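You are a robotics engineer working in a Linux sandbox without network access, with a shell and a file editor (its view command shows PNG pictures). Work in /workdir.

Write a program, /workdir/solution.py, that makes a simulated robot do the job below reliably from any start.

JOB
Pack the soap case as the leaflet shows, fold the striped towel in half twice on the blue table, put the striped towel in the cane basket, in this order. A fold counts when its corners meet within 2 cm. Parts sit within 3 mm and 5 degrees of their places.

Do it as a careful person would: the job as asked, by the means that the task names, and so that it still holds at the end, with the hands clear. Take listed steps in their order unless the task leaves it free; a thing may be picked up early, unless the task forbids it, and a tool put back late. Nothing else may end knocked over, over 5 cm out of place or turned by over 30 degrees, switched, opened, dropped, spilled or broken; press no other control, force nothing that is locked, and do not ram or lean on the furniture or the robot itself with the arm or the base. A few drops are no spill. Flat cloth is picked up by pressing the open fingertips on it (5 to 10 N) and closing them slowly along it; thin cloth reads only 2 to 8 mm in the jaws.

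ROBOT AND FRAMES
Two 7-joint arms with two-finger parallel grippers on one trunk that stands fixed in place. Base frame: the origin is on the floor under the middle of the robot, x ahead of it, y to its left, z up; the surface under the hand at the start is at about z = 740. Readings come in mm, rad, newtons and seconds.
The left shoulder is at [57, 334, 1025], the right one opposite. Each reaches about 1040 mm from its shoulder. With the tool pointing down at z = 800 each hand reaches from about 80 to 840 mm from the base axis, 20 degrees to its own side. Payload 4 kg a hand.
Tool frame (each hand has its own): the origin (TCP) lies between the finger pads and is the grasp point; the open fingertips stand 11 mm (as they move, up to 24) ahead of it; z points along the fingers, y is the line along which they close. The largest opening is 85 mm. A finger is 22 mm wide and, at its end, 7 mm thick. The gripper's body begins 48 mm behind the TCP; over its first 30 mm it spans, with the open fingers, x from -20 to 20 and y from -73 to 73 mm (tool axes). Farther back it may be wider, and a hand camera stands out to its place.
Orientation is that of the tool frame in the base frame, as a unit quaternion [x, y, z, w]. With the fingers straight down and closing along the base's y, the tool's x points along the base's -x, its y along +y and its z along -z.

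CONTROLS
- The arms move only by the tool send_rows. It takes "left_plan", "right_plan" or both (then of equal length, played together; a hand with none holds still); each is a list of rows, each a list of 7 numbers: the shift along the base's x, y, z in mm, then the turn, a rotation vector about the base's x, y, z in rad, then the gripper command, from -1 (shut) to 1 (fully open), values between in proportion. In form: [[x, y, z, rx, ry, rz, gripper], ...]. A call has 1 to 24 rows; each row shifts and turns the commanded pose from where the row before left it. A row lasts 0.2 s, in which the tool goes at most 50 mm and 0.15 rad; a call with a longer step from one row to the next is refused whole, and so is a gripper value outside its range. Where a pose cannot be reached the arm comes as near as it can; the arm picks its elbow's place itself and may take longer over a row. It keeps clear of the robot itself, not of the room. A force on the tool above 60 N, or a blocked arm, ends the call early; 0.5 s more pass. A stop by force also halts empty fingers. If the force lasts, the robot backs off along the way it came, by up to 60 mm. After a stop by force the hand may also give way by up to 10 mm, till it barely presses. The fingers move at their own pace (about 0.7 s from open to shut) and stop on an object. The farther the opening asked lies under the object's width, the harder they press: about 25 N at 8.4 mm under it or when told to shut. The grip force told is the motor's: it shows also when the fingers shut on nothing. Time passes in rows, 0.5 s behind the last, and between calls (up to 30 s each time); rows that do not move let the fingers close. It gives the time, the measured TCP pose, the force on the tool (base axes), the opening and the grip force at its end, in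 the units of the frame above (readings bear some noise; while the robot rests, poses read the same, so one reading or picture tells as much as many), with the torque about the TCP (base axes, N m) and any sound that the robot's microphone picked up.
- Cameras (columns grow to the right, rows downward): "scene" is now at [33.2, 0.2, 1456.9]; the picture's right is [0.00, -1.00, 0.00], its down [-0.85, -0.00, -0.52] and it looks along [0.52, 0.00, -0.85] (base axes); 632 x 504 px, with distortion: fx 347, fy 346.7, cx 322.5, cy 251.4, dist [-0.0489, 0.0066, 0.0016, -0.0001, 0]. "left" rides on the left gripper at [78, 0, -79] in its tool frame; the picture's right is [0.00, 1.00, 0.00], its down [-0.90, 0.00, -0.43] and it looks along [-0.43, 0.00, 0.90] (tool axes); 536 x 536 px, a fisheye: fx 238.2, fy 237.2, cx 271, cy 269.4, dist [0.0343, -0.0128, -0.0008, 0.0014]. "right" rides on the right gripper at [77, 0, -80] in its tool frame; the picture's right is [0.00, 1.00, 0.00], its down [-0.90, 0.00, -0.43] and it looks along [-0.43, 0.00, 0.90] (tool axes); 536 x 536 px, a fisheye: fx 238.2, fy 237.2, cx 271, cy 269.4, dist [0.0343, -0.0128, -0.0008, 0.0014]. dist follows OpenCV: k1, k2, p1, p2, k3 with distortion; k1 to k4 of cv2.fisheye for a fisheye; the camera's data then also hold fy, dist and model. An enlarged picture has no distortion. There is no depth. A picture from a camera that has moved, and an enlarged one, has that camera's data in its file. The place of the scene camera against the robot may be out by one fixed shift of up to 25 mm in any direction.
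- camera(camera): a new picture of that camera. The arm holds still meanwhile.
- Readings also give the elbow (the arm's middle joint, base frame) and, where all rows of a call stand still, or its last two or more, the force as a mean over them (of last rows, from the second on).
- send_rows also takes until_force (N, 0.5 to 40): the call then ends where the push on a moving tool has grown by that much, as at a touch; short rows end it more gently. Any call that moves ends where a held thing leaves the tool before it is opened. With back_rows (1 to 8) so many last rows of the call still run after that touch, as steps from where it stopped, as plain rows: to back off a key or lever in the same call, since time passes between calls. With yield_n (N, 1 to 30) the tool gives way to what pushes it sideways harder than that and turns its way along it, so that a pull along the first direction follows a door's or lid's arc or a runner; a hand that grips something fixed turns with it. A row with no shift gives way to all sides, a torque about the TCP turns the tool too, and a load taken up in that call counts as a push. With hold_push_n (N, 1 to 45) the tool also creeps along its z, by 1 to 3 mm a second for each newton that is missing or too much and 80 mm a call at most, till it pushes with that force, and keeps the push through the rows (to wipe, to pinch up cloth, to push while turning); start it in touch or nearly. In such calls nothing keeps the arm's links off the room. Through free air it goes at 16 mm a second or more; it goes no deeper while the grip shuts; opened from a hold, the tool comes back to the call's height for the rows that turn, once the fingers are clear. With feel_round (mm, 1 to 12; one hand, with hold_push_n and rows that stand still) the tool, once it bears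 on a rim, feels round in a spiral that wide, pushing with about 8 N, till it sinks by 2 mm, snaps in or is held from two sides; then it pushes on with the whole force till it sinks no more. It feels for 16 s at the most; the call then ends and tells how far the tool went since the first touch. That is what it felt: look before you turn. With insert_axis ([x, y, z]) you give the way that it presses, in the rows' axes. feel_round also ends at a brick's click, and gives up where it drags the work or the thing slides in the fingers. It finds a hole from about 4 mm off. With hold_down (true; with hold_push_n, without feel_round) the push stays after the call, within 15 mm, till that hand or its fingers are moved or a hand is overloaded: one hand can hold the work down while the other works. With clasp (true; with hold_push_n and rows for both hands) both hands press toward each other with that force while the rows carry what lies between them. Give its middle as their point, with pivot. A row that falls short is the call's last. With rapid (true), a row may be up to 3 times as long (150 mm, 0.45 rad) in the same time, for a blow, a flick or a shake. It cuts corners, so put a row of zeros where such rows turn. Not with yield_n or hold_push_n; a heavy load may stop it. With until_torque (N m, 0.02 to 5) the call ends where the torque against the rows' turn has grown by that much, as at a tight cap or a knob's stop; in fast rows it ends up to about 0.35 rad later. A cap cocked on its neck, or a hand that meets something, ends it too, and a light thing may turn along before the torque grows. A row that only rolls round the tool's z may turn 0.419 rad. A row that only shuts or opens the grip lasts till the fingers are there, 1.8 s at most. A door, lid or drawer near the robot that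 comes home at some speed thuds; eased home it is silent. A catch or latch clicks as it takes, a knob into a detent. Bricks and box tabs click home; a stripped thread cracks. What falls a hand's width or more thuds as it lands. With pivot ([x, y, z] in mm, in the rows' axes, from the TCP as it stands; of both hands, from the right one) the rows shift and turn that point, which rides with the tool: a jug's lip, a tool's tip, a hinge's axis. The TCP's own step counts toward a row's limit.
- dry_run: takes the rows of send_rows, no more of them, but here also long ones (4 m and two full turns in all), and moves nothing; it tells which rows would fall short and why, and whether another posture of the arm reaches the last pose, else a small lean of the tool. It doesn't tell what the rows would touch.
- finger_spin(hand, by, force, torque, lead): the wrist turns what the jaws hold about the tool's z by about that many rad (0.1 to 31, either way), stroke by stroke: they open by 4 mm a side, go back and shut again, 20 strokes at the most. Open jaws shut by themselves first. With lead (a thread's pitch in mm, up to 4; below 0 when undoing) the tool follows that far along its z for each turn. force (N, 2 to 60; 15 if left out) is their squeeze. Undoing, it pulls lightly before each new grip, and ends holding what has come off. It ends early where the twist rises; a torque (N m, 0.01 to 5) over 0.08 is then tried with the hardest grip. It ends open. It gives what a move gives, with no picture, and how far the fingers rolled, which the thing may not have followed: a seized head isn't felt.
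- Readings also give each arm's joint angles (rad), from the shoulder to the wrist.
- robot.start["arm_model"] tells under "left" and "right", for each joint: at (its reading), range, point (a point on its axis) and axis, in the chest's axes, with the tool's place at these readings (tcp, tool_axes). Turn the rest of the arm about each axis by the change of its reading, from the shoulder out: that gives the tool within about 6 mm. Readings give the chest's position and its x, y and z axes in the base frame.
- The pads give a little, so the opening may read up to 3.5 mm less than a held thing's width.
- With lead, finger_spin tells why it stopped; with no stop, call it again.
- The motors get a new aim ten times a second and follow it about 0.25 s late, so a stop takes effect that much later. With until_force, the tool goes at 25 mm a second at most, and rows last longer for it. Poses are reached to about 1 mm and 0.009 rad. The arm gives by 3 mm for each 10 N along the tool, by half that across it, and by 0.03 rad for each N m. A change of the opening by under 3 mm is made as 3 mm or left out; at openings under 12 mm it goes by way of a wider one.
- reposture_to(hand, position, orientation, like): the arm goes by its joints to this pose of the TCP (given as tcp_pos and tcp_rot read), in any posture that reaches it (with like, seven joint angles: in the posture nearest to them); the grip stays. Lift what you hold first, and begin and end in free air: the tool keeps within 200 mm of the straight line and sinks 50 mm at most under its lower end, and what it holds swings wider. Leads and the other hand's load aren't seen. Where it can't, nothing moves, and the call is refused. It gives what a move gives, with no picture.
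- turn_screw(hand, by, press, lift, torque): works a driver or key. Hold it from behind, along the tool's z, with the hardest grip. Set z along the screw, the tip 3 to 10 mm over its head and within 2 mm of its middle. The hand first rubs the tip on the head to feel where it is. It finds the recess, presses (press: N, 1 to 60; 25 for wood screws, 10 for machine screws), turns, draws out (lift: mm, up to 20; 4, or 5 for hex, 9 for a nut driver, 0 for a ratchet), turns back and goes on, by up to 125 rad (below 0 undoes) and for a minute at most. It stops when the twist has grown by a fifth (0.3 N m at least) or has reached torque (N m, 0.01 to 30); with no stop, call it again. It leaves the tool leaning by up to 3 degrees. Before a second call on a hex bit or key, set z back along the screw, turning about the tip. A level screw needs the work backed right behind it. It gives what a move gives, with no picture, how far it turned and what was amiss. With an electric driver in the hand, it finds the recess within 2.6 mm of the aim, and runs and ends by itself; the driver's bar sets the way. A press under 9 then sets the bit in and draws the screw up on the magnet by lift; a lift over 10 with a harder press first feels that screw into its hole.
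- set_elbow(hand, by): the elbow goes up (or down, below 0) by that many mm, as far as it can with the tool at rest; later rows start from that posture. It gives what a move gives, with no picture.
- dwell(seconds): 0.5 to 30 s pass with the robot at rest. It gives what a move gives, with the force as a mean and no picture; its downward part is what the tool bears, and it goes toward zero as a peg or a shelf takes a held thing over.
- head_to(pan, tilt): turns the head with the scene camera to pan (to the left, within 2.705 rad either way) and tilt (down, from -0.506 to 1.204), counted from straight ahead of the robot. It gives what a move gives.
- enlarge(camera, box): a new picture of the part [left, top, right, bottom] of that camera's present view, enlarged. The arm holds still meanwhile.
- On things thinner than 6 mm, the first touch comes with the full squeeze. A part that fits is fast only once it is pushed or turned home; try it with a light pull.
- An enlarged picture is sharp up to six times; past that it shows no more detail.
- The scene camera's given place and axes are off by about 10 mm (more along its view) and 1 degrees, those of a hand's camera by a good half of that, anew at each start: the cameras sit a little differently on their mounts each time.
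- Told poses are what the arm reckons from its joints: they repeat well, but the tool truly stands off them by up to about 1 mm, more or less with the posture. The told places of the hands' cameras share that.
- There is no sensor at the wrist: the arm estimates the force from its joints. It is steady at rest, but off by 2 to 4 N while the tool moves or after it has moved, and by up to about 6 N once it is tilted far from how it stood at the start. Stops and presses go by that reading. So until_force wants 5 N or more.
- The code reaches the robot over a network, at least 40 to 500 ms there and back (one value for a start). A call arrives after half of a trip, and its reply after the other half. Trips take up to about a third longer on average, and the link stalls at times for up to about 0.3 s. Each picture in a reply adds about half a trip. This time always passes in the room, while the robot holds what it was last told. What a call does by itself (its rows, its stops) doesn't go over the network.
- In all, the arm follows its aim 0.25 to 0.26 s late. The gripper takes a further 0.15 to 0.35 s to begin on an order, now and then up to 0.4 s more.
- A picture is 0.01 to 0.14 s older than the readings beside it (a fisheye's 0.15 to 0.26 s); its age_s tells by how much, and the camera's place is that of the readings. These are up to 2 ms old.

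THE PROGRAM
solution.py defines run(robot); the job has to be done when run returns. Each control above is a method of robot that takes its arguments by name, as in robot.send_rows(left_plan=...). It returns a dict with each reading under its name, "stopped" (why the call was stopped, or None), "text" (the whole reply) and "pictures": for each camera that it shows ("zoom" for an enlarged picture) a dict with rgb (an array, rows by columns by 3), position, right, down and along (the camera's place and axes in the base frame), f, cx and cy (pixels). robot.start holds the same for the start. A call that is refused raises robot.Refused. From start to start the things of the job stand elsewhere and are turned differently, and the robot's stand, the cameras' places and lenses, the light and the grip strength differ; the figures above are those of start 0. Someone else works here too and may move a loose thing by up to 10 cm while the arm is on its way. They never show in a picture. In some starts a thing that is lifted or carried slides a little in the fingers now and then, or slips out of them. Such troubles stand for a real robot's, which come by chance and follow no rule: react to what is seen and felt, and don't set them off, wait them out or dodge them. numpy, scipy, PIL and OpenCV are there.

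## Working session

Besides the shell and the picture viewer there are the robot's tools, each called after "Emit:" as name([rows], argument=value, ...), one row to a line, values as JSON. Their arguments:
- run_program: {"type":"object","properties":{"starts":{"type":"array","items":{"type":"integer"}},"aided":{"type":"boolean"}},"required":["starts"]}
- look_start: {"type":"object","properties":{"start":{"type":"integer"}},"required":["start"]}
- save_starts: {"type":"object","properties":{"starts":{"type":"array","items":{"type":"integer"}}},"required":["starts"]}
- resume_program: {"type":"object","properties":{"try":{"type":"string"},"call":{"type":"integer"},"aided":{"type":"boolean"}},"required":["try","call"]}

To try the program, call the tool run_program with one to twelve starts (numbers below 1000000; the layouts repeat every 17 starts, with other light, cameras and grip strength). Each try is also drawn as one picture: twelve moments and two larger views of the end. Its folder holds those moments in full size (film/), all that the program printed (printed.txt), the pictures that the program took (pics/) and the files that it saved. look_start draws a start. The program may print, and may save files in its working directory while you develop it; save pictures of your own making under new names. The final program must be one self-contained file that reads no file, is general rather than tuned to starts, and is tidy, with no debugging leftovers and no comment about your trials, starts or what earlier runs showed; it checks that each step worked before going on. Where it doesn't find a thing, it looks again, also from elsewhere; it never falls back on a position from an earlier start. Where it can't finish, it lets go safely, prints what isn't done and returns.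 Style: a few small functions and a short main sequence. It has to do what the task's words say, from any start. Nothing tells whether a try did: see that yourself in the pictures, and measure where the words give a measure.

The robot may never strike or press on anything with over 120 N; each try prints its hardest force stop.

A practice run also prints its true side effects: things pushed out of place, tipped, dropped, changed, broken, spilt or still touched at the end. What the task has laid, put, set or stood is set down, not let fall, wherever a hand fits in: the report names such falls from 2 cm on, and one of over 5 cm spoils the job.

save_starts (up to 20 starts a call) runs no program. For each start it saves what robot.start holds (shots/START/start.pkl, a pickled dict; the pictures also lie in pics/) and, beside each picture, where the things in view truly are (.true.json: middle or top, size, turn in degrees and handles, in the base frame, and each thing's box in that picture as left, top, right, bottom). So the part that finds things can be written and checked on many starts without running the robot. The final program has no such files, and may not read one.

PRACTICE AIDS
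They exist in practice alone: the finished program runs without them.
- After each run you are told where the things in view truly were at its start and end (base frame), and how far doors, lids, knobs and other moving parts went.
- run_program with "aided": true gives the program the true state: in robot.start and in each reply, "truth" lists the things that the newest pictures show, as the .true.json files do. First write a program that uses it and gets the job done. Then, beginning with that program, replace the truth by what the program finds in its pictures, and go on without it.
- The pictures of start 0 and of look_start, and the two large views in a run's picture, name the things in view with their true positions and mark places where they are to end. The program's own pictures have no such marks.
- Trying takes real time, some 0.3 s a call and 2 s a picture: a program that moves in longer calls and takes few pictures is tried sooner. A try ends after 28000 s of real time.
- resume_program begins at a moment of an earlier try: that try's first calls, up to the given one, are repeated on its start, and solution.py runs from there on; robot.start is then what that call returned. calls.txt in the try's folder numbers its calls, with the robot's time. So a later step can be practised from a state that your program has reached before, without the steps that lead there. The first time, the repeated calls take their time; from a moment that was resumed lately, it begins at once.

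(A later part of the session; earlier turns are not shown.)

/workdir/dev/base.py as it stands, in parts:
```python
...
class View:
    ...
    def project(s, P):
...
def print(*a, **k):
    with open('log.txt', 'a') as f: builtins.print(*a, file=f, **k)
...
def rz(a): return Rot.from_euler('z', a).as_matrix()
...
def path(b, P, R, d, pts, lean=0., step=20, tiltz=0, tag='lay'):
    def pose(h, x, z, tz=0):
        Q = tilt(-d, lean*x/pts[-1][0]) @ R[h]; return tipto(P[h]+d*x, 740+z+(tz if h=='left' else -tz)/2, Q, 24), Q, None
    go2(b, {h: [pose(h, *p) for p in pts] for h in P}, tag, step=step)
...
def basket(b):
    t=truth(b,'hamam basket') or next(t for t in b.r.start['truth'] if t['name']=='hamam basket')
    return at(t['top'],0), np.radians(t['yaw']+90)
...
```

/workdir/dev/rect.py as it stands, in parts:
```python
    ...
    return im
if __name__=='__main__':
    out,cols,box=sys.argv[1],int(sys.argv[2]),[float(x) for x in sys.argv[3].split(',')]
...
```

View /workdir/my/m.png

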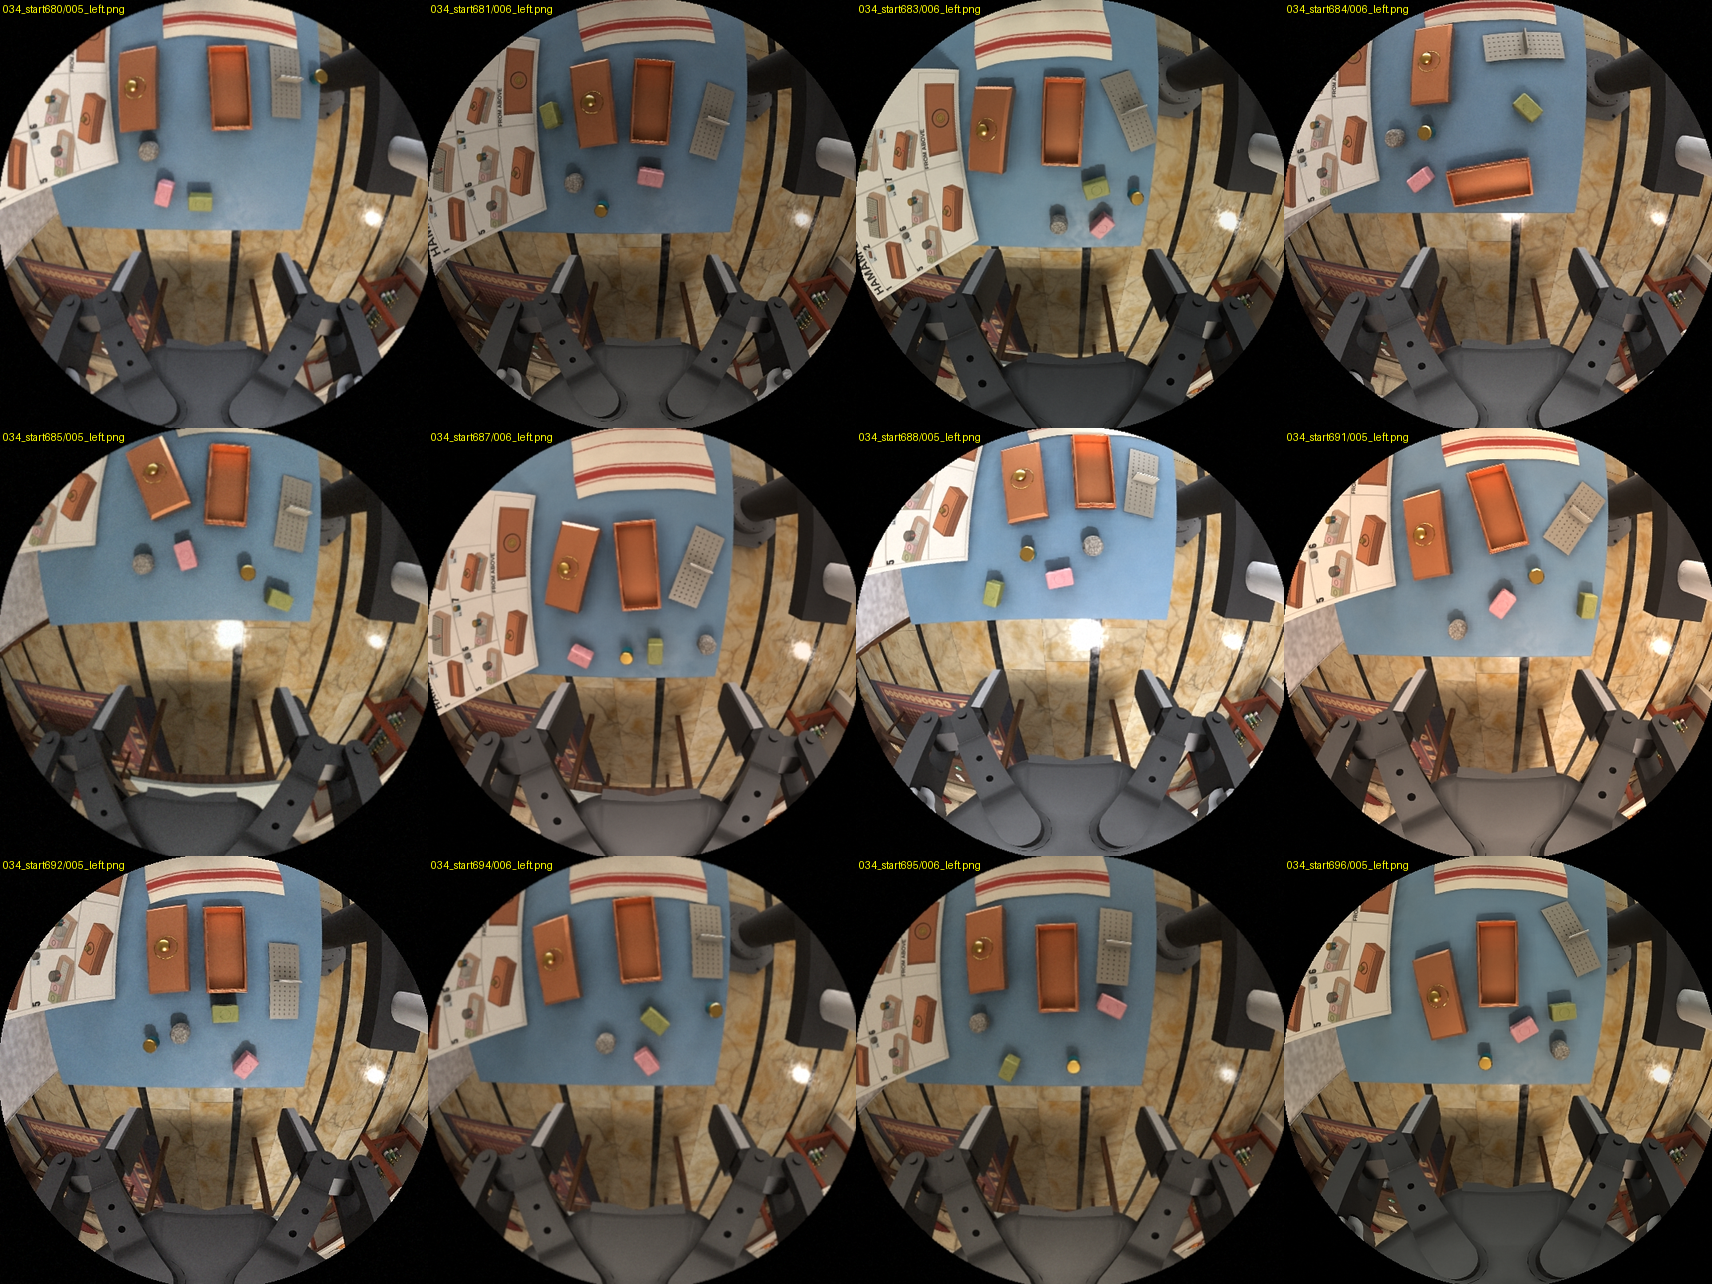

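```bash
cd /workdir; cat > dev/dat.py <<'E'
import sys,glob,pickle; sys.path.insert(0,'/workdir/dev')
import numpy as np, cv2
def data(pat='034'):
    for d in sorted(glob.glob(f'/workdir/runs/{pat}_start*')):
        yield int(d.split('start')[1]), pickle.load(open(d+'/data.pkl','rb'))
def tr(s,name): return next((t for t in s['truth'] or [] if t['name']==name),None)
def sheet(ims,cols,out='/workdir/my/a.png'):
    h=max(i.shape[0] for i in ims); w=max(i.shape[1] for i in ims)
    ims=[np.pad(i if i.ndim==3 else np.dstack([i]*3),((0,h-i.shape[0]),(0,w-i.shape[1]),(0,0))) for i in ims]
    ims+=[ims[0]*0]*(-len(ims)%cols)
    cv2.imwrite(out,np.vstack([np.hstack(ims[i:i+cols]) for i in range(0,len(ims),cols)])[...,::-1].astype(np.uint8))
E
python3 - <<'E'
import sys; sys.path.insert(0,'dev')
from dat import *
from base import View, rz
import builtins; print=builtins.print
def feat(rgb):
    L=np.log(rgb.astype(np.float32)+8); return np.stack([L[...,0]-L[...,2],L[...,1]-(L[...,0]+L[...,2])/2,L.mean(-1)],-1)
S={}
for n,D in data():
  for s in D:
    if s['tag']=='scene': continue
    v=View(s['pic']); F=feat(cv2.GaussianBlur(v.rgb,(0,0),1))
    m=(F[...,0]<-.15)&(F[...,2]>3.7); tab=np.median(F[m],0)
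    if s['tag']=='overview': print(n,tab.round(2),np.percentile(F[m][:,0],[5,95]).round(2))
    for name,z,off in(('copper soap case',744,[0,0]),('copper case lid',765,[55,0]),('soap strainer',746,[45,5]),('laurel soap',774,[0,0]),('rose soap',774,[0,0]),('pumice stone',774,[0,0]),('henna pot',775,[0,0]),('striped towel',741,[0,25])):
        t=tr(s,name)
        if not t: continue
        P=np.array([*t['centre'][:2],z])+rz(np.radians(t.get('yaw',0)))@[*off,0]; u=v.project(P).astype(int)
        if np.linalg.norm(u-268)>200 or u[1]>330: continue
        S.setdefault(name,[]).append(np.median(F[u[1]-2:u[1]+3,u[0]-2:u[0]+3].reshape(-1,3),0)-tab)
for k,x in S.items(): print(k,len(x),*np.percentile(x,[5,25,50,75,95],axis=0).T.round(2))
E
```

```text
680 [-0.28  0.03  4.9 ] [-0.33 -0.19]
681 [-0.28  0.03  4.53] [-0.33 -0.21]
683 [-0.29  0.06  4.82] [-0.35 -0.19]
684 [-0.28  0.03  4.82] [-0.32 -0.21]
685 [-0.29  0.05  4.85] [-0.32 -0.22]
687 [-0.24  0.02  4.82] [-0.27 -0.18]
688 [-0.35  0.03  5.1 ] [-0.38 -0.27]
691 [-0.18  0.02  5.01] [-0.2  -0.15]
692 [-0.33  0.03  4.9 ] [-0.36 -0.23]
694 [-0.26  0.03  4.68] [-0.29 -0.21]
695 [-0.22  0.04  4.64] [-0.25 -0.18]
696 [-0.21  0.06  4.78] [-0.25 -0.16]
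copper soap case 60 [1.19 1.23 1.25 1.28 1.37] [-0.1  -0.09 -0.08 -0.08 -0.07] [-0.53 -0.3  -0.22 -0.18 -0.02]
laurel soap 49 [0.66 0.77 0.82 0.84 0.86] [0.13 0.18 0.2  0.21 0.22] [-0.16 -0.05  0.    0.05  0.12]
rose soap 49 [0.61 0.66 0.68 0.7  0.71] [-0.24 -0.23 -0.22 -0.21 -0.18] [0.11 0.25 0.3  0.34 0.39]
pumice stone 41 [0.38 0.45 0.47 0.48 0.49] [-0.03 -0.03 -0.02 -0.02 -0.02] [-0.14 -0.03  0.02  0.06  0.15]
soap strainer 68 [0.42 0.46 0.48 0.5  0.51] [-0.02 -0.02 -0.01 -0.01 -0.  ] [-0.08 -0.01  0.03  0.13  0.34]
henna pot 43 [0.27 1.29 1.34 1.38 1.43] [-0.    0.21  0.22  0.23  0.24] [-0.67 -0.59 -0.44 -0.19  0.33]
copper case lid 22 [1.08 1.14 1.17 1.19 1.22] [-0.08 -0.08 -0.07 -0.06 -0.05] [-0.34 -0.24 -0.19 -0.05  0.1 ]
```

```bash
cd /workdir; python3 - <<'E'
import sys; sys.path.insert(0,'dev')
from dat import *
s=pickle.load(open('shots/3/start.pkl','rb')); print(s['left_tcp_rot'],s['left_tcp_pos'],s['left_joint angles'])
D=dict(data())
ims=[]
for n in (680,684,688,691):
    for k in (2,5,6,8): ims.append(D[n][k]['pic']['rgb'][0:330,60:480])
sheet(ims,4)
E
```

```text
[0.0, 1.0, 0.0, 0.0] [539.9, 420.6, 982.4] [0.412, 0.628, 1.042, 1.468, -0.546, 1.358, -2.482]
```

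View /workdir/my/a.png

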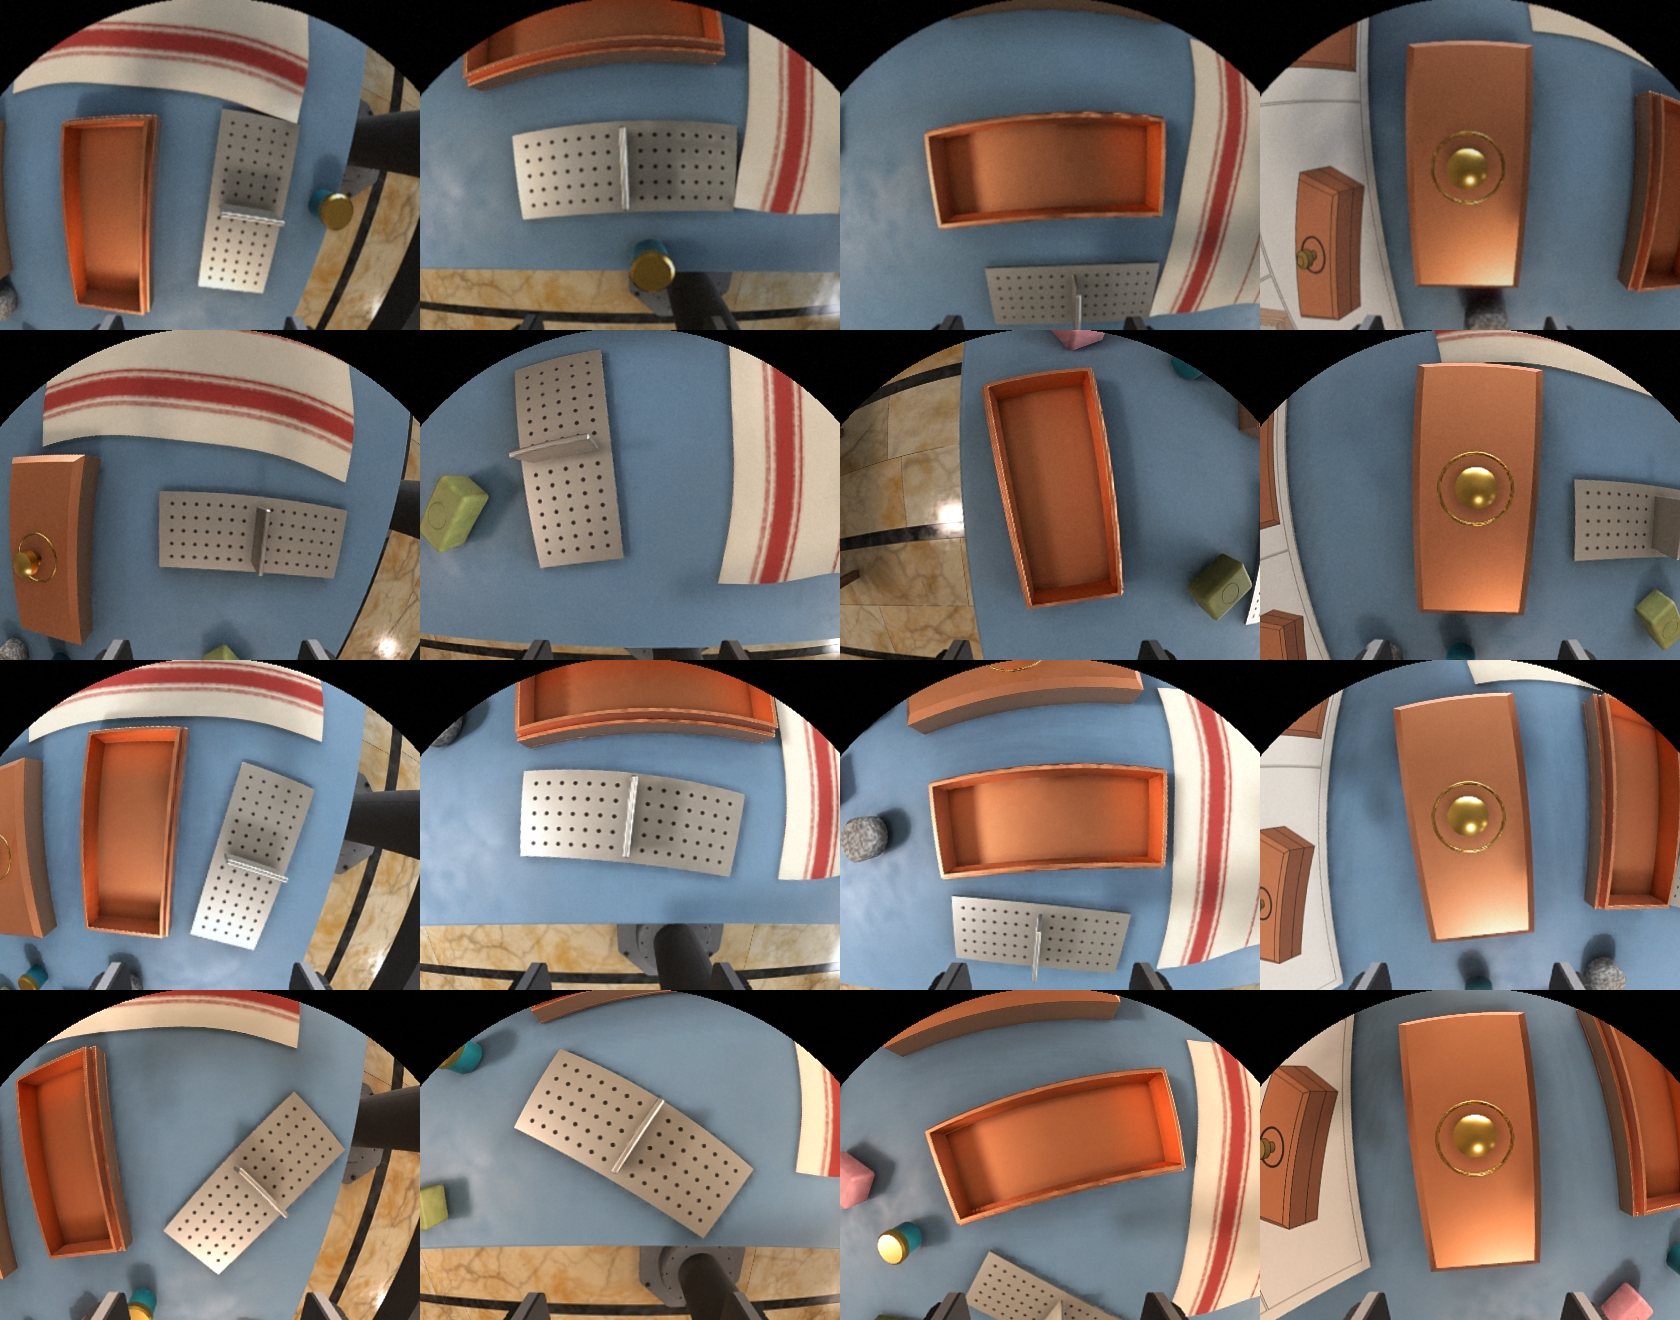

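```bash
cd /workdir; mkdir -p src; cat > src/a_head.py <<'E'
"""Pack the soap case, fold the striped towel twice and put it in the cane basket.

Lengths are mm and angles rad, in the robot's base frame. A pose is a 4x4 matrix.
"""
import re
from collections import namedtuple

import cv2
import numpy as np
from scipy.optimize import least_squares
from scipy.spatial.transform import Rotation

TABLE = 740.0
X, Y, Z = np.eye(3)


class Trouble(Exception):
    """A step did not work."""


# ---------------------------------------------------------------- geometry

def turn(vector):
    return Rotation.from_rotvec(vector).as_matrix()


def pose(position=(0, 0, 0), rotation=np.eye(3)):
    matrix = np.eye(4)
    matrix[:3, :3], matrix[:3, 3] = rotation, position
    return matrix


def at(point, height=0.0):
    """The point that lies this high over the table, above the given one."""
    return np.array([point[0], point[1], TABLE + height])


def standing(point, yaw, height=0.0):
    return pose(at(point, height), turn(Z * yaw))


def apply(frame, points):
    return np.asarray(points, float) @ frame[:3, :3].T + frame[:3, 3]


def nudge(frame, step):
    """Shift and turn a frame by six numbers given in its own axes."""
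    return frame @ pose(step[:3], turn(step[3:]))


def heading(vector):
    return np.arctan2(vector[1], vector[0])


def flat(vector):
    return np.array([vector[0], vector[1], 0.0]) / np.hypot(vector[0], vector[1])


def wrap(angle, period=2 * np.pi):
    return (angle + period / 2) % period - period / 2


def apart(a, b):
    """Horizontal distance of two poses."""
    return np.linalg.norm(a[:2, 3] - b[:2, 3])


def outline(length, width, height):
    return [(a * length / 2, b * width / 2, height) for a, b in ((1, 1), (-1, 1), (-1, -1), (1, -1))]


def circle(diameter, height):
    return [(diameter / 2 * np.cos(a), diameter / 2 * np.sin(a), height) for a in np.arange(24) * np.pi / 12]


E
cat > src/b_vision.py <<'E'
# ---------------------------------------------------------------- the things

Part = namedtuple('Part', 'name colour length width top hull')
CASE = Part('soap case', 'copper', 175, 79, 28, outline(175, 79, 0) + outline(175, 79, 22) + outline(168, 72, 32))
LID = Part('lid', 'copper', 175, 79, 28, outline(175, 79, 0) + outline(175, 79, 26) + outline(167, 71, 30))
STRAINER = Part('strainer', 'grey', 161, 65, 6, outline(161, 65, 6))
SOAP_HULL = outline(33, 52, 2) + outline(33, 52, 32) + outline(29, 48, 34)
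LAUREL = Part('laurel soap', 'green', 33, 52, 30, SOAP_HULL)
ROSE = Part('rose soap', 'pink', 33, 52, 30, SOAP_HULL)
PUMICE = Part('pumice stone', 'grey', 40, 40, 30, circle(40, 4) + circle(40, 30) + circle(32, 34))
HENNA = Part('henna pot', 'gold', 30, 30, 34, circle(30, 29) + circle(30, 34))
HOLES = np.array([(side * (11 + 9.8 * i), 11.16 * j, 6) for side in (1, -1) for i in range(7) for j in range(-2, 3)])

# Warmth and greenness (see chroma) of each material, counted from those of the table top.
COLOURS = {'table': (0, 0), 'grey': (.48, -.02), 'copper': (1.2, -.08), 'green': (.82, .2), 'pink': (.68, -.22),
           'gold': (1.34, .22), 'red': (1.2, -.42)}


# ---------------------------------------------------------------- seeing

def chroma(rgb):
    """Warmth and greenness of each pixel; neither depends on how brightly it is lit."""
    r, g, b = np.moveaxis(np.log(np.maximum(rgb, 0) + 8), -1, 0)
    return np.stack([r - b, g - (r + b) / 2], -1)


class View:
    """A picture with its camera. mount corrects the told place of the camera, table is the table's colour in it."""

    def __init__(self, picture, mount=np.zeros(6), table=None):
        self.rgb = np.asarray(picture['rgb'], np.float32)
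        u, _, vt = np.linalg.svd(np.array([picture['right'], picture['down'], picture['along']]).T)
        self.told = pose(picture['position'], u @ vt)
        self.frame = nudge(self.told, mount)
        self.focal = np.array([picture['f'], picture.get('fy', picture['f'])])
        self.centre = np.array([picture['cx'], picture['cy']])
        self.fisheye = picture.get('model') == 'fisheye'
        self.dist = np.array(picture.get('dist', [0] * 5), float)
        self.table = self.table_colour() if table is None else table

    def table_colour(self):
        colours = chroma(cv2.blur(self.rgb, (5, 5)))[self.rgb.min(-1) > 30]
        warmth = colours[:, 0]
        return np.median(colours[warmth < np.percentile(warmth, 3) + .12], 0)

    def project(self, points, frame=None):
        frame = self.frame if frame is None else frame
        x, y, z = np.moveaxis((np.asarray(points, float) - frame[:3, 3]) @ frame[:3, :3], -1, 0)
        if self.fisheye:
            radius = np.maximum(np.hypot(x, y), 1e-9)
            angle = np.arctan2(radius, z)
            scale = angle * np.polyval([*self.dist[::-1], 1], angle ** 2) / radius
            return np.stack([x * scale, y * scale], -1) * self.focal + self.centre
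        x, y = x / np.maximum(z, 1), y / np.maximum(z, 1)
        k1, k2, p1, p2, k3 = self.dist
        r2 = np.minimum(x * x + y * y, 3)
        scale = np.polyval([k3, k2, k1, 1], r2)
        return np.stack([x * scale + 2 * p1 * x * y + p2 * (r2 + 2 * x * x),
                         y * scale + p1 * (r2 + 2 * y * y) + 2 * p2 * x * y], -1) * self.focal + self.centre

    def sample(self, points):
        """The picture's colours at a 2-d array of points; black where they are out of view."""
        pixels = self.project(points).astype(np.float32)
        return cv2.remap(self.rgb, pixels[..., 0], pixels[..., 1], cv2.INTER_CUBIC)

    def share(self, rgb):
        """For each material, how surely each pixel shows it."""
        colours = chroma(rgb) - self.table
        fits = {name: np.exp(-(((colours - c) / (.2, .08)) ** 2).sum(-1) / 2) for name, c in COLOURS.items()}
        total = sum(fits.values()) + .02
        return {name: (fit / total * (rgb.max(-1) > 18)).astype(np.float32) for name, fit in fits.items()}

    def warmth(self, rgb):
        """Zero on the table, in shade or not, and above zero on everything that lies on it."""
        return (rgb[..., 0] + 8) * np.exp(-self.table[0]) - (rgb[..., 2] + 8)

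    def cast(self, points, height=0.0):
        """Where the rays through these points meet a level plane."""
        rays = np.asarray(points) - self.frame[:3, 3]
        return self.frame[:3, 3] + rays * ((TABLE + height - self.frame[2, 3]) / rays[..., 2:])


def grid(frame, half_x, half_y, step):
    """Points in a frame's xy plane; rows run along its x."""
    x, y = np.meshgrid(np.arange(-half_x, half_x + 1e-6, step), np.arange(-half_y, half_y + 1e-6, step), indexing='ij')
    return apply(frame, np.stack([x, y, 0 * x], -1))


def spot(view, part, around, reach):
    """The pose within reach of a point where the part's footprint suits the colours best, or None."""
    step, half = 2, 2 * int(np.hypot(part.length, part.width) / 4 + 9)
    points = grid(standing(around, 0, part.top), reach + half, reach + half, step)
    share = view.share(view.sample(points))
    own = share[part.colour]
    extra = 0 * own
    if part.colour == 'copper':
        knob = np.clip(cv2.blur(share['gold'], (21, 21)) * 7, 0, 1)
        extra = (knob - 1 if part is LID else -knob) * .6
        own = own + share['gold']
    best = (.75, None)
    for yaw in np.arange(0, np.pi, np.pi / 30) if part.length != part.width else [0]:
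        x, y, _ = np.moveaxis(grid(pose(rotation=turn(-Z * yaw)), half, half, step), -1, 0)
        if part.length == part.width:
            outside = np.hypot(x, y) - part.length / 2
        else:
            outside = np.maximum(abs(x) - part.length / 2, abs(y) - part.width / 2)
        inner = (outside < -1) & (outside > (-8 if part is CASE else -99))
        ring = (outside > 2) & (outside < 12)
        inner, ring = (np.float32(m / m.sum()) for m in (inner, ring))
        score = cv2.filter2D(own, -1, inner - ring / 2) + cv2.filter2D(share['table'], -1, (ring - inner) / 2) + extra
        score[np.abs(points[..., :2] - around[:2]).max(-1) > reach] = 0
        index = np.unravel_index(score.argmax(), score.shape)
        if score[index] > best[0]:
            best = score[index], standing(points[index], yaw)
    spot.score = best[0]
    return best[1]


def silhouette(view, hull, frame):
    """Points of a convex model that form its outline in the view, and the outline's outward directions on the table."""
    hull = np.array(hull, float)
    shadow = view.cast(apply(frame, hull))
    order = cv2.convexHull(np.float32(shadow[:, :2]), returnPoints=False).ravel()
    points, normals = [], []
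    for a, b in zip(order, np.roll(order, -1)):
        length = np.linalg.norm(hull[b] - hull[a])
        margin = 3 / length if length > 15 else .5
        for s in np.linspace(margin, 1 - margin, int(length / 2) if length > 15 else 1):
            points.append(hull[a] + s * (hull[b] - hull[a]))
            normals.append(np.cross(flat(shadow[b] - shadow[a]), Z))
    return np.array(points), np.array(normals)


def peak(curves):
    """Place and height of each row's maximum, between samples."""
    rows, index = np.arange(len(curves)), curves[:, 1:-1].argmax(1) + 1
    a, b, c = (curves[rows, index + k] for k in (-1, 0, 1))
    return index + np.clip((a - c) / np.minimum(2 * (a - 2 * b + c), -1e-9), -1, 1), b


def trace(view, part, frame, signal=None, free=(0, 1, 5), searches=(7, 3, 1.5)):
    """Fit the part's outline to the picture's edges. Gives the pose and the share of the outline that was met."""
    signal, free = signal or view.warmth, [k for k in free if k != 5 or part.length != part.width]
    for search in searches:
        points, normals = silhouette(view, part.hull, frame)
        start = view.cast(apply(frame, points))
        offsets = np.arange(-search - 1, search + 1.01, .25)
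        profiles = signal(view.sample(start[:, None] + normals[:, None] * offsets[:, None]))
        index, strength = peak(-np.gradient(cv2.GaussianBlur(np.float32(profiles), (9, 1), 2), axis=1))
        found = offsets[0] + index * .25
        weight = np.clip(strength / max(np.median(strength), .3), 0, 1) * (abs(found) < search + .5)

        def misfit(x, frame=frame):
            step = np.zeros(6)
            step[free] = x[:-1]
            return ((view.cast(apply(nudge(frame, step), points)) - start) * normals).sum(1) + x[-1] - found, step

        fit = least_squares(lambda x: np.r_[misfit(x)[0] * weight, x[-1]], np.zeros(len(free) + 1), loss='cauchy',
                            f_scale=search / 4, x_scale=[1 if k < 3 else .01 for k in free] + [1])
        errors, step = misfit(fit.x)
        frame = nudge(frame, step)
    trace.dil = fit.x[-1]; trace.err = errors; trace.pts = points
    return frame, np.mean((abs(errors) < 1) & (weight > .3))


def find_holes(view, frame, search=4.0):
    """Model points and pixels of the strainer's holes that show near where this pose has them."""
    offsets = grid(np.eye(4), 7, 7, .5)
    model, pixels = [], []
    for hole in HOLES:
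        patch = np.log(np.maximum(view.sample(apply(frame, hole + offsets)).mean(-1), 0) + 8)
        dark = cv2.GaussianBlur(patch, (0, 0), 4) - cv2.GaussianBlur(patch, (0, 0), 2)
        i, j = np.unravel_index(np.where(abs(offsets).max(-1) <= search, dark, -1).argmax(), dark.shape)
        (u, v), _ = peak(np.array([dark[i - 1:i + 2, j], dark[i, j - 1:j + 2]]))
        if dark[i, j] > .04 and abs(offsets[i, j]).max() < search:
            model.append(hole)
            pixels.append(view.project(apply(frame, hole + offsets[i, j] + [(u - 1) / 2, (v - 1) / 2, 0])))
    return np.array(model).reshape(-1, 3), np.array(pixels).reshape(-1, 2)


def fit_holes(view, frame, free=(0, 1, 2, 3, 4, 5)):
    """The strainer's pose from its holes, with the holes that agree; None if too few do."""
    free = list(free)
    for search in (4.5, 2.5):
        model, pixels = find_holes(view, frame, search)
        if len(model) < 18:
            return None

        def moved(x, frame=frame):
            step = np.zeros(6)
            step[free] = x
            return nudge(frame, step)

        def misfit(x):
            return (view.project(apply(moved(x), model)) - pixels).ravel()

        fit = least_squares(misfit, np.zeros(len(free)), loss='cauchy', f_scale=search / 5, x_scale='jac')
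        frame, good = moved(fit.x), np.linalg.norm(fit.fun.reshape(-1, 2), axis=1) < 1
    return (frame, model[good], pixels[good]) if good.sum() >= 18 else None


def fit_mount(sightings):
    """How the camera truly sits on its hand, from (view, pose, holes, pixels) of the resting strainer."""
    first = sightings[0][1]
    yaw = heading(first[:, 0])

    def misfit(x):
        errors = []
        for view, frame, model, pixels in sightings:
            same_way = standing(x[6:8], x[8] + np.pi * (frame[:3, 0] @ first[:3, 0] < 0))
            errors.append(view.project(apply(same_way, model), nudge(view.told, x[:6])) - pixels)
        return np.concatenate(errors).ravel()

    fit = least_squares(misfit, np.r_[np.zeros(6), first[:2, 3], yaw], x_scale='jac')
    fit_mount.x = fit.x
    return fit.x[:6], np.sqrt(np.mean(fit.fun ** 2))


E
cat > dev/t1.py <<'E'
import sys,time; sys.path.insert(0,'/workdir/dev')
from dat import *
exec(open('/workdir/src/a_head.py').read()+open('/workdir/src/b_vision.py').read())
N={CASE:0} if 0 else None
PARTS=[(CASE,'copper soap case'),(LID,'copper case lid'),(STRAINER,'soap strainer'),(LAUREL,'laurel soap'),(ROSE,'rose soap'),(PUMICE,'pumice stone'),(HENNA,'henna pot')]
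def err(f,t,part):
    if f is None: return 'NONE'
    d=f[:2,3]-t['centre'][:2]; a=np.degrees(wrap(heading(f[:,0])-np.radians(t['yaw']),np.pi))*(part.length!=part.width)
    return '%.1f,%.1f,%.1f'%(*d,a)
if __name__=='__main__':
  for n,D in data():
    s=D[0]; t0=time.time(); v=View(s['pic']); o=[]
    for p,name in PARTS:
        f=spot(v,p,np.array([600,340.]),300); t=tr(s,name)
        o.append('%s[%.2f]'%(err(f,t,p).replace('.0',''),spot.score))
    print(n,v.table.round(2),*o,round(time.time()-t0,1))
E
python3 dev/t1.py
```

```text
680 [-0.28  0.03] 5,1,2[1.00] 1,-1,0[1.22] 6,4,-3[1.12] 5,-8,2[1.28] 2,-6,1[1.29] 0,-2,0[1.18] 6,5,-0[0.87] 2.9
681 [-0.28  0.03] 2,14,-2[0.96] 0,13,1[1.34] 5,12,1[1.30] -7,14,4[1.24] 2,6,-1[1.31] -6,7,-0[1.20] -3,6,0[1.13] 3.0
683 [-0.3   0.06] 0,-7,-3[1.11] 0,-7,-2[1.25] -1,-7,-1[1.23] 1,-8,0[1.29] 0,-11,10[1.07] 0,-6,-0[1.04] -2,-6,0[1.15] 3.0
684 [-0.29  0.03] -2,-6,3[1.01] -5,0,2[1.20] -3,-1,-1[1.21] -1,0,1[1.36] -6,-5,-2[1.26] -8,-2,-0[1.16] -4,-3,-0[1.19] 3.0
685 [-0.29  0.05] 10,-8,-3[1.10] 11,-7,-2[1.20] 6,-6,1[1.27] 9,-3,-1[1.31] 10,-6,2[1.36] 10,-4,0[1.21] 10,-3,0[1.20] 3.0
687 [-0.24  0.02] -3,-2,2[1.25] -2,0,1[1.28] -5,-2,1[1.29] -4,-8,1[1.25] 0,5,0[1.14] -5,-2,-0[1.09] -5,2,-0[1.03] 3.0
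688 [-0.35  0.03] 3,2,-3[0.94] 0,0,-1[1.32] 5,-1,1[1.26] -5,-6,3[1.31] 0,-6,1[1.26] 2,-3,0[1.24] 0,-5,-0[1.21] 2.9
691 [-0.17  0.02] -1,-14,3[1.05] -3,-13,1[1.31] 0,-14,2[1.30] 3,-19,2[1.26] -2,-17,0[1.23] -6,-18,-0[1.18] -1,-15,0[1.24] 2.9
692 [-0.33  0.03] 2,0,-2[1.07] 3,-1,-1[1.33] 4,0,-3[1.28] 3,-1,-3[1.34] 5,-6,7[1.16] 1,-2,0[1.21] 2,0,0[1.21] 2.9
694 [-0.26  0.04] 2,-8,0[1.18] 2,-8,-1[1.25] 0,-7,-3[1.21] 3,-9,-2[1.35] 2,-11,-6[1.22] 1,-10,-0[1.22] 3,-6,-0[1.11] 2.8
695 [-0.22  0.04] 2,-4,-1[1.18] 2,-5,-1[1.22] 3,-5,2[1.27] 1,-11,-0[1.24] 5,-6,-1[1.32] 2,-6,-0[1.15] 4,-5,0[0.99] 2.9
696 [-0.21  0.06] -5,-10,-1[1.02] -10,-11,2[1.30] -3,-9,1[1.24] 0,-12,1[1.35] -3,-15,-2[1.31] -1,-14,-0[1.09] -6,-15,-0[1.11] 2.8
```

```bash
cd /workdir; cat > dev/t2.py <<'E'
from t1 import *
M={}
for n,D in data():
    table=View(D[0]['pic']).table; S=[]; o=[]
    for s in D[2:6]:
        v=View(s['pic'],table=table); t=tr(s,'soap strainer')
        f=spot(v,STRAINER,np.array(t['centre']),40); f,q=trace(v,STRAINER,f); r=fit_holes(v,f)
        o.append('%.2f/%d'%(q,len(r[1]) if r else 0))
        if r: S.append((v,*r,t))
    last=S[-1][4]['centre']; S=[s[:4] for s in S if np.linalg.norm(np.array(s[4]['centre'])-last)<3]
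    m,rms=fit_mount(S); M[n]=(m,table)
    print(n,*o,len(S),m[:3].round(1),np.degrees(m[3:]).round(2),'rms %.2f'%rms,err(standing(fit_mount.x[6:8],fit_mount.x[8]),t,STRAINER))
    o=[]
    for s,(p,name) in zip(D[5:],[PARTS[k] for k in (2,0,0,1,3,4,5,6)]):
        v=View(s['pic'],m,table); t=tr(s,name)
        if not t: o.append('gone'); continue
        f=spot(v,p,np.array(t['centre']),30)
        if f is None: o.append('%s NONE %.2f'%(name,spot.score)); continue
        f,q=trace(v,p,f); o.append('%s[%.1f %.1f]'%(err(f,t,p),q,trace.dil))
    print('     ',*o)
pickle.dump(M,open('/workdir/my/mounts034.pkl','wb'))
E
cd dev; python3 t2.py
```

```text
680 0.84/70 0.88/65 0.85/70 0.86/70 4 [ 4.5 -3.6 -7.3] [-1.1   0.02 -0.48] rms 0.19 0.1,0.5,-0.3
      -0.0,0.9,-0.2[1.0 0.1] -0.6,-0.4,-0.2[0.9 -0.4] -0.8,-0.8,-0.3[0.9 -0.3] -1.2,-1.1,-0.3[1.0 0.8] -0.3,-1.3,0.1[1.0 -0.2] -0.1,-0.3,0.2[1.0 -0.2] -0.6,0.1,0.0[1.0 0.1] -0.8,-0.5,-0.0[0.8 -0.1]
681 0.83/70 0.85/68 0.84/70 0.84/70 4 [  0.4  -3.  -11.7] [ 0.46 -0.02  0.51] rms 0.13 -0.1,0.9,-0.0
      -0.1,0.9,0.1[1.0 -0.1] 0.3,1.5,0.2[0.9 -0.5] 0.0,1.2,0.3[1.0 -0.4] 0.5,0.1,-0.2[1.0 1.0] 0.8,1.2,0.3[0.7 -0.5] 0.6,0.6,-0.0[1.0 -0.2] 0.4,2.0,-0.0[1.0 0.1] 0.2,0.2,0.0[1.0 -0.1]
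683 0.83/70 0.85/65 0.83/70 0.84/70 4 [-1.   3.   6.6] [-0.14  0.02  0.1 ] rms 0.14 -0.0,0.1,-0.4
      -0.1,0.2,-0.3[1.0 -0.0] -0.4,-0.3,0.1[1.0 -0.5] -0.2,-0.1,0.1[1.0 -0.5] -0.3,-1.5,-0.5[1.0 1.1] 0.3,0.8,0.1[1.0 -0.4] -0.3,-0.4,-0.4[1.0 -0.2] 0.3,0.5,-0.0[1.0 -0.1] -0.6,-0.4,0.0[1.0 -0.1]
684 0.99/70 0.86/70 0.96/70 0.84/66 1 [-20.8  35.6  13.6] [ 0.57 -2.55  5.12] rms 0.10 -29.7,14.3,-5.7
      -29.7,14.1,-5.7[1.0 0.0] -33.6,16.4,-5.4[1.0 0.2] 19.6,33.2,-5.3[1.0 0.2] 18.5,32.7,-5.7[1.0 1.4] 18.5,34.5,-5.8[1.0 -0.2] 18.6,32.2,-6.2[1.0 0.0] 19.2,27.4,-0.0[1.0 0.1] 18.5,34.3,-0.0[1.0 0.1]
685 0.84/70 0.86/70 0.86/70 0.86/70 4 [ 9.1 -4.3  5.4] [-0.79  0.08 -0.46] rms 0.17 0.2,-0.6,0.2
      0.2,-0.6,0.3[1.0 0.0] -0.0,-1.3,-0.0[0.9 -0.5] 0.1,-0.7,-0.1[1.0 -0.2] 0.0,-1.4,0.1[1.0 1.2] -0.2,-0.4,0.2[1.0 -0.3] -0.0,-0.8,0.1[1.0 -0.2] 0.3,-0.4,0.0[1.0 -0.0] 0.3,-0.9,0.0[1.0 -0.3]
687 0.85/70 0.86/66 0.86/70 0.86/70 4 [-1.2  0.5  7.7] [ 0.24 -0.57 -0.01] rms 0.10 0.7,0.1,0.2
      0.6,0.1,0.3[1.0 0.0] 0.4,-1.0,0.4[0.9 -0.4] 0.2,-0.4,0.2[1.0 -0.4] 0.1,-1.1,0.3[1.0 1.2] 0.6,-0.3,0.0[1.0 -0.3] 0.8,-1.1,0.1[1.0 -0.1] 0.8,-0.7,-0.0[1.0 -0.0] 0.7,0.3,-0.0[0.7 -0.4]
688 0.83/70 0.85/66 0.84/70 0.84/70 4 [-0.1  5.4 -5.8] [-0.43  0.19  0.1 ] rms 0.12 -0.3,0.3,0.6
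      -0.3,0.2,0.7[1.0 -0.0] -0.6,-0.1,0.1[0.9 -0.4] 0.2,0.8,0.1[1.0 -0.4] 1.1,-0.3,-0.4[1.0 1.1] 0.7,0.3,0.6[1.0 -0.3] 1.0,0.7,-0.3[1.0 -0.2] 0.3,0.3,0.0[1.0 0.0] 0.6,0.2,-0.0[1.0 -0.0]
691 0.99/70 0.99/70 1.00/70 1.00/70 4 [-0.9 13.3  4.5] [-0.04 -0.46  0.03] rms 0.11 0.4,-0.1,0.0
      0.3,-0.0,0.1[1.0 -0.0] 0.3,-1.0,0.2[1.0 -0.4] 0.4,-0.1,0.2[1.0 -0.4] 0.6,-0.7,0.2[1.0 1.0] 0.1,-0.0,-0.3[1.0 -0.4] 0.7,-0.0,-0.4[1.0 -0.2] -0.4,0.1,-0.0[1.0 0.0] 0.4,0.1,0.0[1.0 -0.0]
692 0.99/70 1.00/65 1.00/70 1.00/70 4 [3.3 1.  1.1] [ 0.16 -0.05 -0.02] rms 0.11 0.4,-0.3,0.2
      0.4,-0.3,0.2[1.0 -0.1] -0.8,-0.9,0.3[0.9 -0.4] -0.7,-0.2,0.3[1.0 -0.4] 0.1,-1.1,0.1[1.0 1.2] -0.2,-0.4,0.2[1.0 -0.3] -0.3,-0.1,0.2[1.0 -0.2] 0.1,0.7,0.0[1.0 -0.1] -0.6,0.9,0.0[1.0 -0.1]
694 0.99/70 0.91/65 0.87/70 0.87/70 4 [1.9 1.7 3.5] [-0.77  0.3  -0.49] rms 0.12 -0.0,0.7,0.5
      -0.1,0.6,0.6[1.0 -0.0] 0.3,0.9,0.0[0.9 -0.3] -0.1,1.0,0.0[1.0 -0.4] 1.1,0.0,0.7[1.0 1.1] 0.2,0.1,0.9[1.0 -0.2] 0.3,0.1,0.7[1.0 -0.1] -0.1,0.7,-0.0[1.0 -0.1] -0.6,0.2,-0.0[1.0 -0.1]
695 0.86/70 1.00/65 0.86/70 0.86/70 4 [1.4 2.  3.7] [-0.02  0.56 -0.  ] rms 0.10 -0.9,-0.3,-0.5
      -1.0,-0.3,-0.4[1.0 0.0] -0.8,-0.8,0.2[0.9 -0.5] -0.6,0.2,0.1[1.0 -0.4] -0.8,-1.6,0.2[1.0 1.0] -0.5,0.2,0.3[1.0 -0.3] -0.9,-0.3,-0.3[1.0 -0.1] -0.2,-0.0,-0.0[1.0 0.0] -0.4,-1.1,0.0[1.0 -0.1]
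696 0.84/69 0.96/65 0.84/70 0.85/70 4 [-0.6 10.6 -3.4] [-0.31 -0.83 -0.18] rms 0.19 -0.5,-0.6,0.3
      -0.7,-0.3,0.3[1.0 0.0] -0.9,-1.7,-0.2[0.9 -0.5] -0.6,-1.3,-0.2[1.0 -0.3] 0.4,-1.8,-0.7[1.0 1.1] 0.1,-0.5,-0.3[1.0 -0.2] 0.2,-1.0,0.3[1.0 -0.2] 0.3,-1.0,-0.0[1.0 0.0] 0.4,-1.1,-0.0[1.0 -0.1]
```

```bash
cd /workdir
cat > dev/t3.py <<'E'
from t1 import *
M=pickle.load(open('/workdir/my/mounts034.pkl','rb')); ims=[]
D=dict(data())
for n,k,(p,name) in [(688,6,PARTS[1]),(691,7,PARTS[1]),(692,2,PARTS[0]),(692,7,PARTS[3]),(688,9,PARTS[6]),(691,9,PARTS[6]),(688,10,PARTS[5]),(692,10,PARTS[5])]:
    m,table=M[n]; idx={PARTS[0][1]:6,PARTS[1][1]:8,PARTS[3][1]:9,PARTS[5][1]:11,PARTS[6][1]:12}[name]
    s=D[n][idx]; v=View(s['pic'],m,table); f=trace(v,p,spot(v,p,np.array(tr(s,name)['centre']),30))[0]
    v=View(D[n][k]['pic'],m,table); u=v.project(apply(f,p.hull)); c=u.mean(0).astype(int); r=int(abs(u-c).max()+12); S=420/(2*r)
    im=cv2.warpAffine(v.rgb,np.array([[S,0,(r-c[0])*S],[0,S,(r-c[1])*S]]),(420,420),flags=cv2.INTER_CUBIC).clip(0,255).astype(np.uint8)
    for q in (u-c+r)*S: cv2.circle(im,tuple(np.round(q).astype(int)),1,(255,255,255),-1)
    ims.append(im)
sheet(ims,4)
def score(p,name,idx):
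    E=[]
    for n in (680,681,683,685,688,691,692,694):
        m,table=M[n]; s=D[n][idx]; v=View(s['pic'],m,table); t=tr(s,name); f=trace(v,p,standing(t['centre'],np.radians(t['yaw'])))[0]; d=[trace.dil]
        for s in D[n][2:]:
            v=View(s['pic'],m,table)
            if np.linalg.norm(v.project(apply(f,p.hull))-[270,270],axis=1).max()<235 and v.project(apply(f,p.hull))[:,1].max()<320:
                g,q=trace(v,p,f,searches=(2.5,1.5)); E.append([apart(f,g),abs(trace.dil),np.minimum(abs(trace.err),1).mean()])
    return len(E),np.mean(E,0).round(2)
for h in (26,28,29,30,31): print('lid',h,score(LID._replace(hull=outline(175,79,0)+outline(175,79,h)+outline(167,71,h+4)),'copper case lid',8))
for a,b,h in ((168,72,22),(167,71,22),(168,72,20),(167,71,20),(166,70,20)): print('case',a,b,h,score(CASE._replace(hull=outline(175,79,0)+outline(175,79,h)+outline(a,b,32)),'copper soap case',6))
E
cd dev; python3 t3.py
```

```text
lid 26 (2, array([0.  , 0.87, 0.14]))
lid 28 (2, array([0.  , 0.27, 0.24]))
lid 29 (2, array([0.01, 0.12, 0.24]))
lid 30 (1, array([0.01, 0.19, 0.25]))
lid 31 (1, array([0.  , 0.48, 0.25]))
case 168 72 22 (15, array([0.39, 0.46, 0.32]))
case 167 71 22 (15, array([0.4 , 0.47, 0.32]))
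case 168 72 20 (15, array([0.32, 0.18, 0.24]))
case 167 71 20 (15, array([0.6 , 0.17, 0.32]))
case 166 70 20 (15, array([0.49, 0.18, 0.32]))
```

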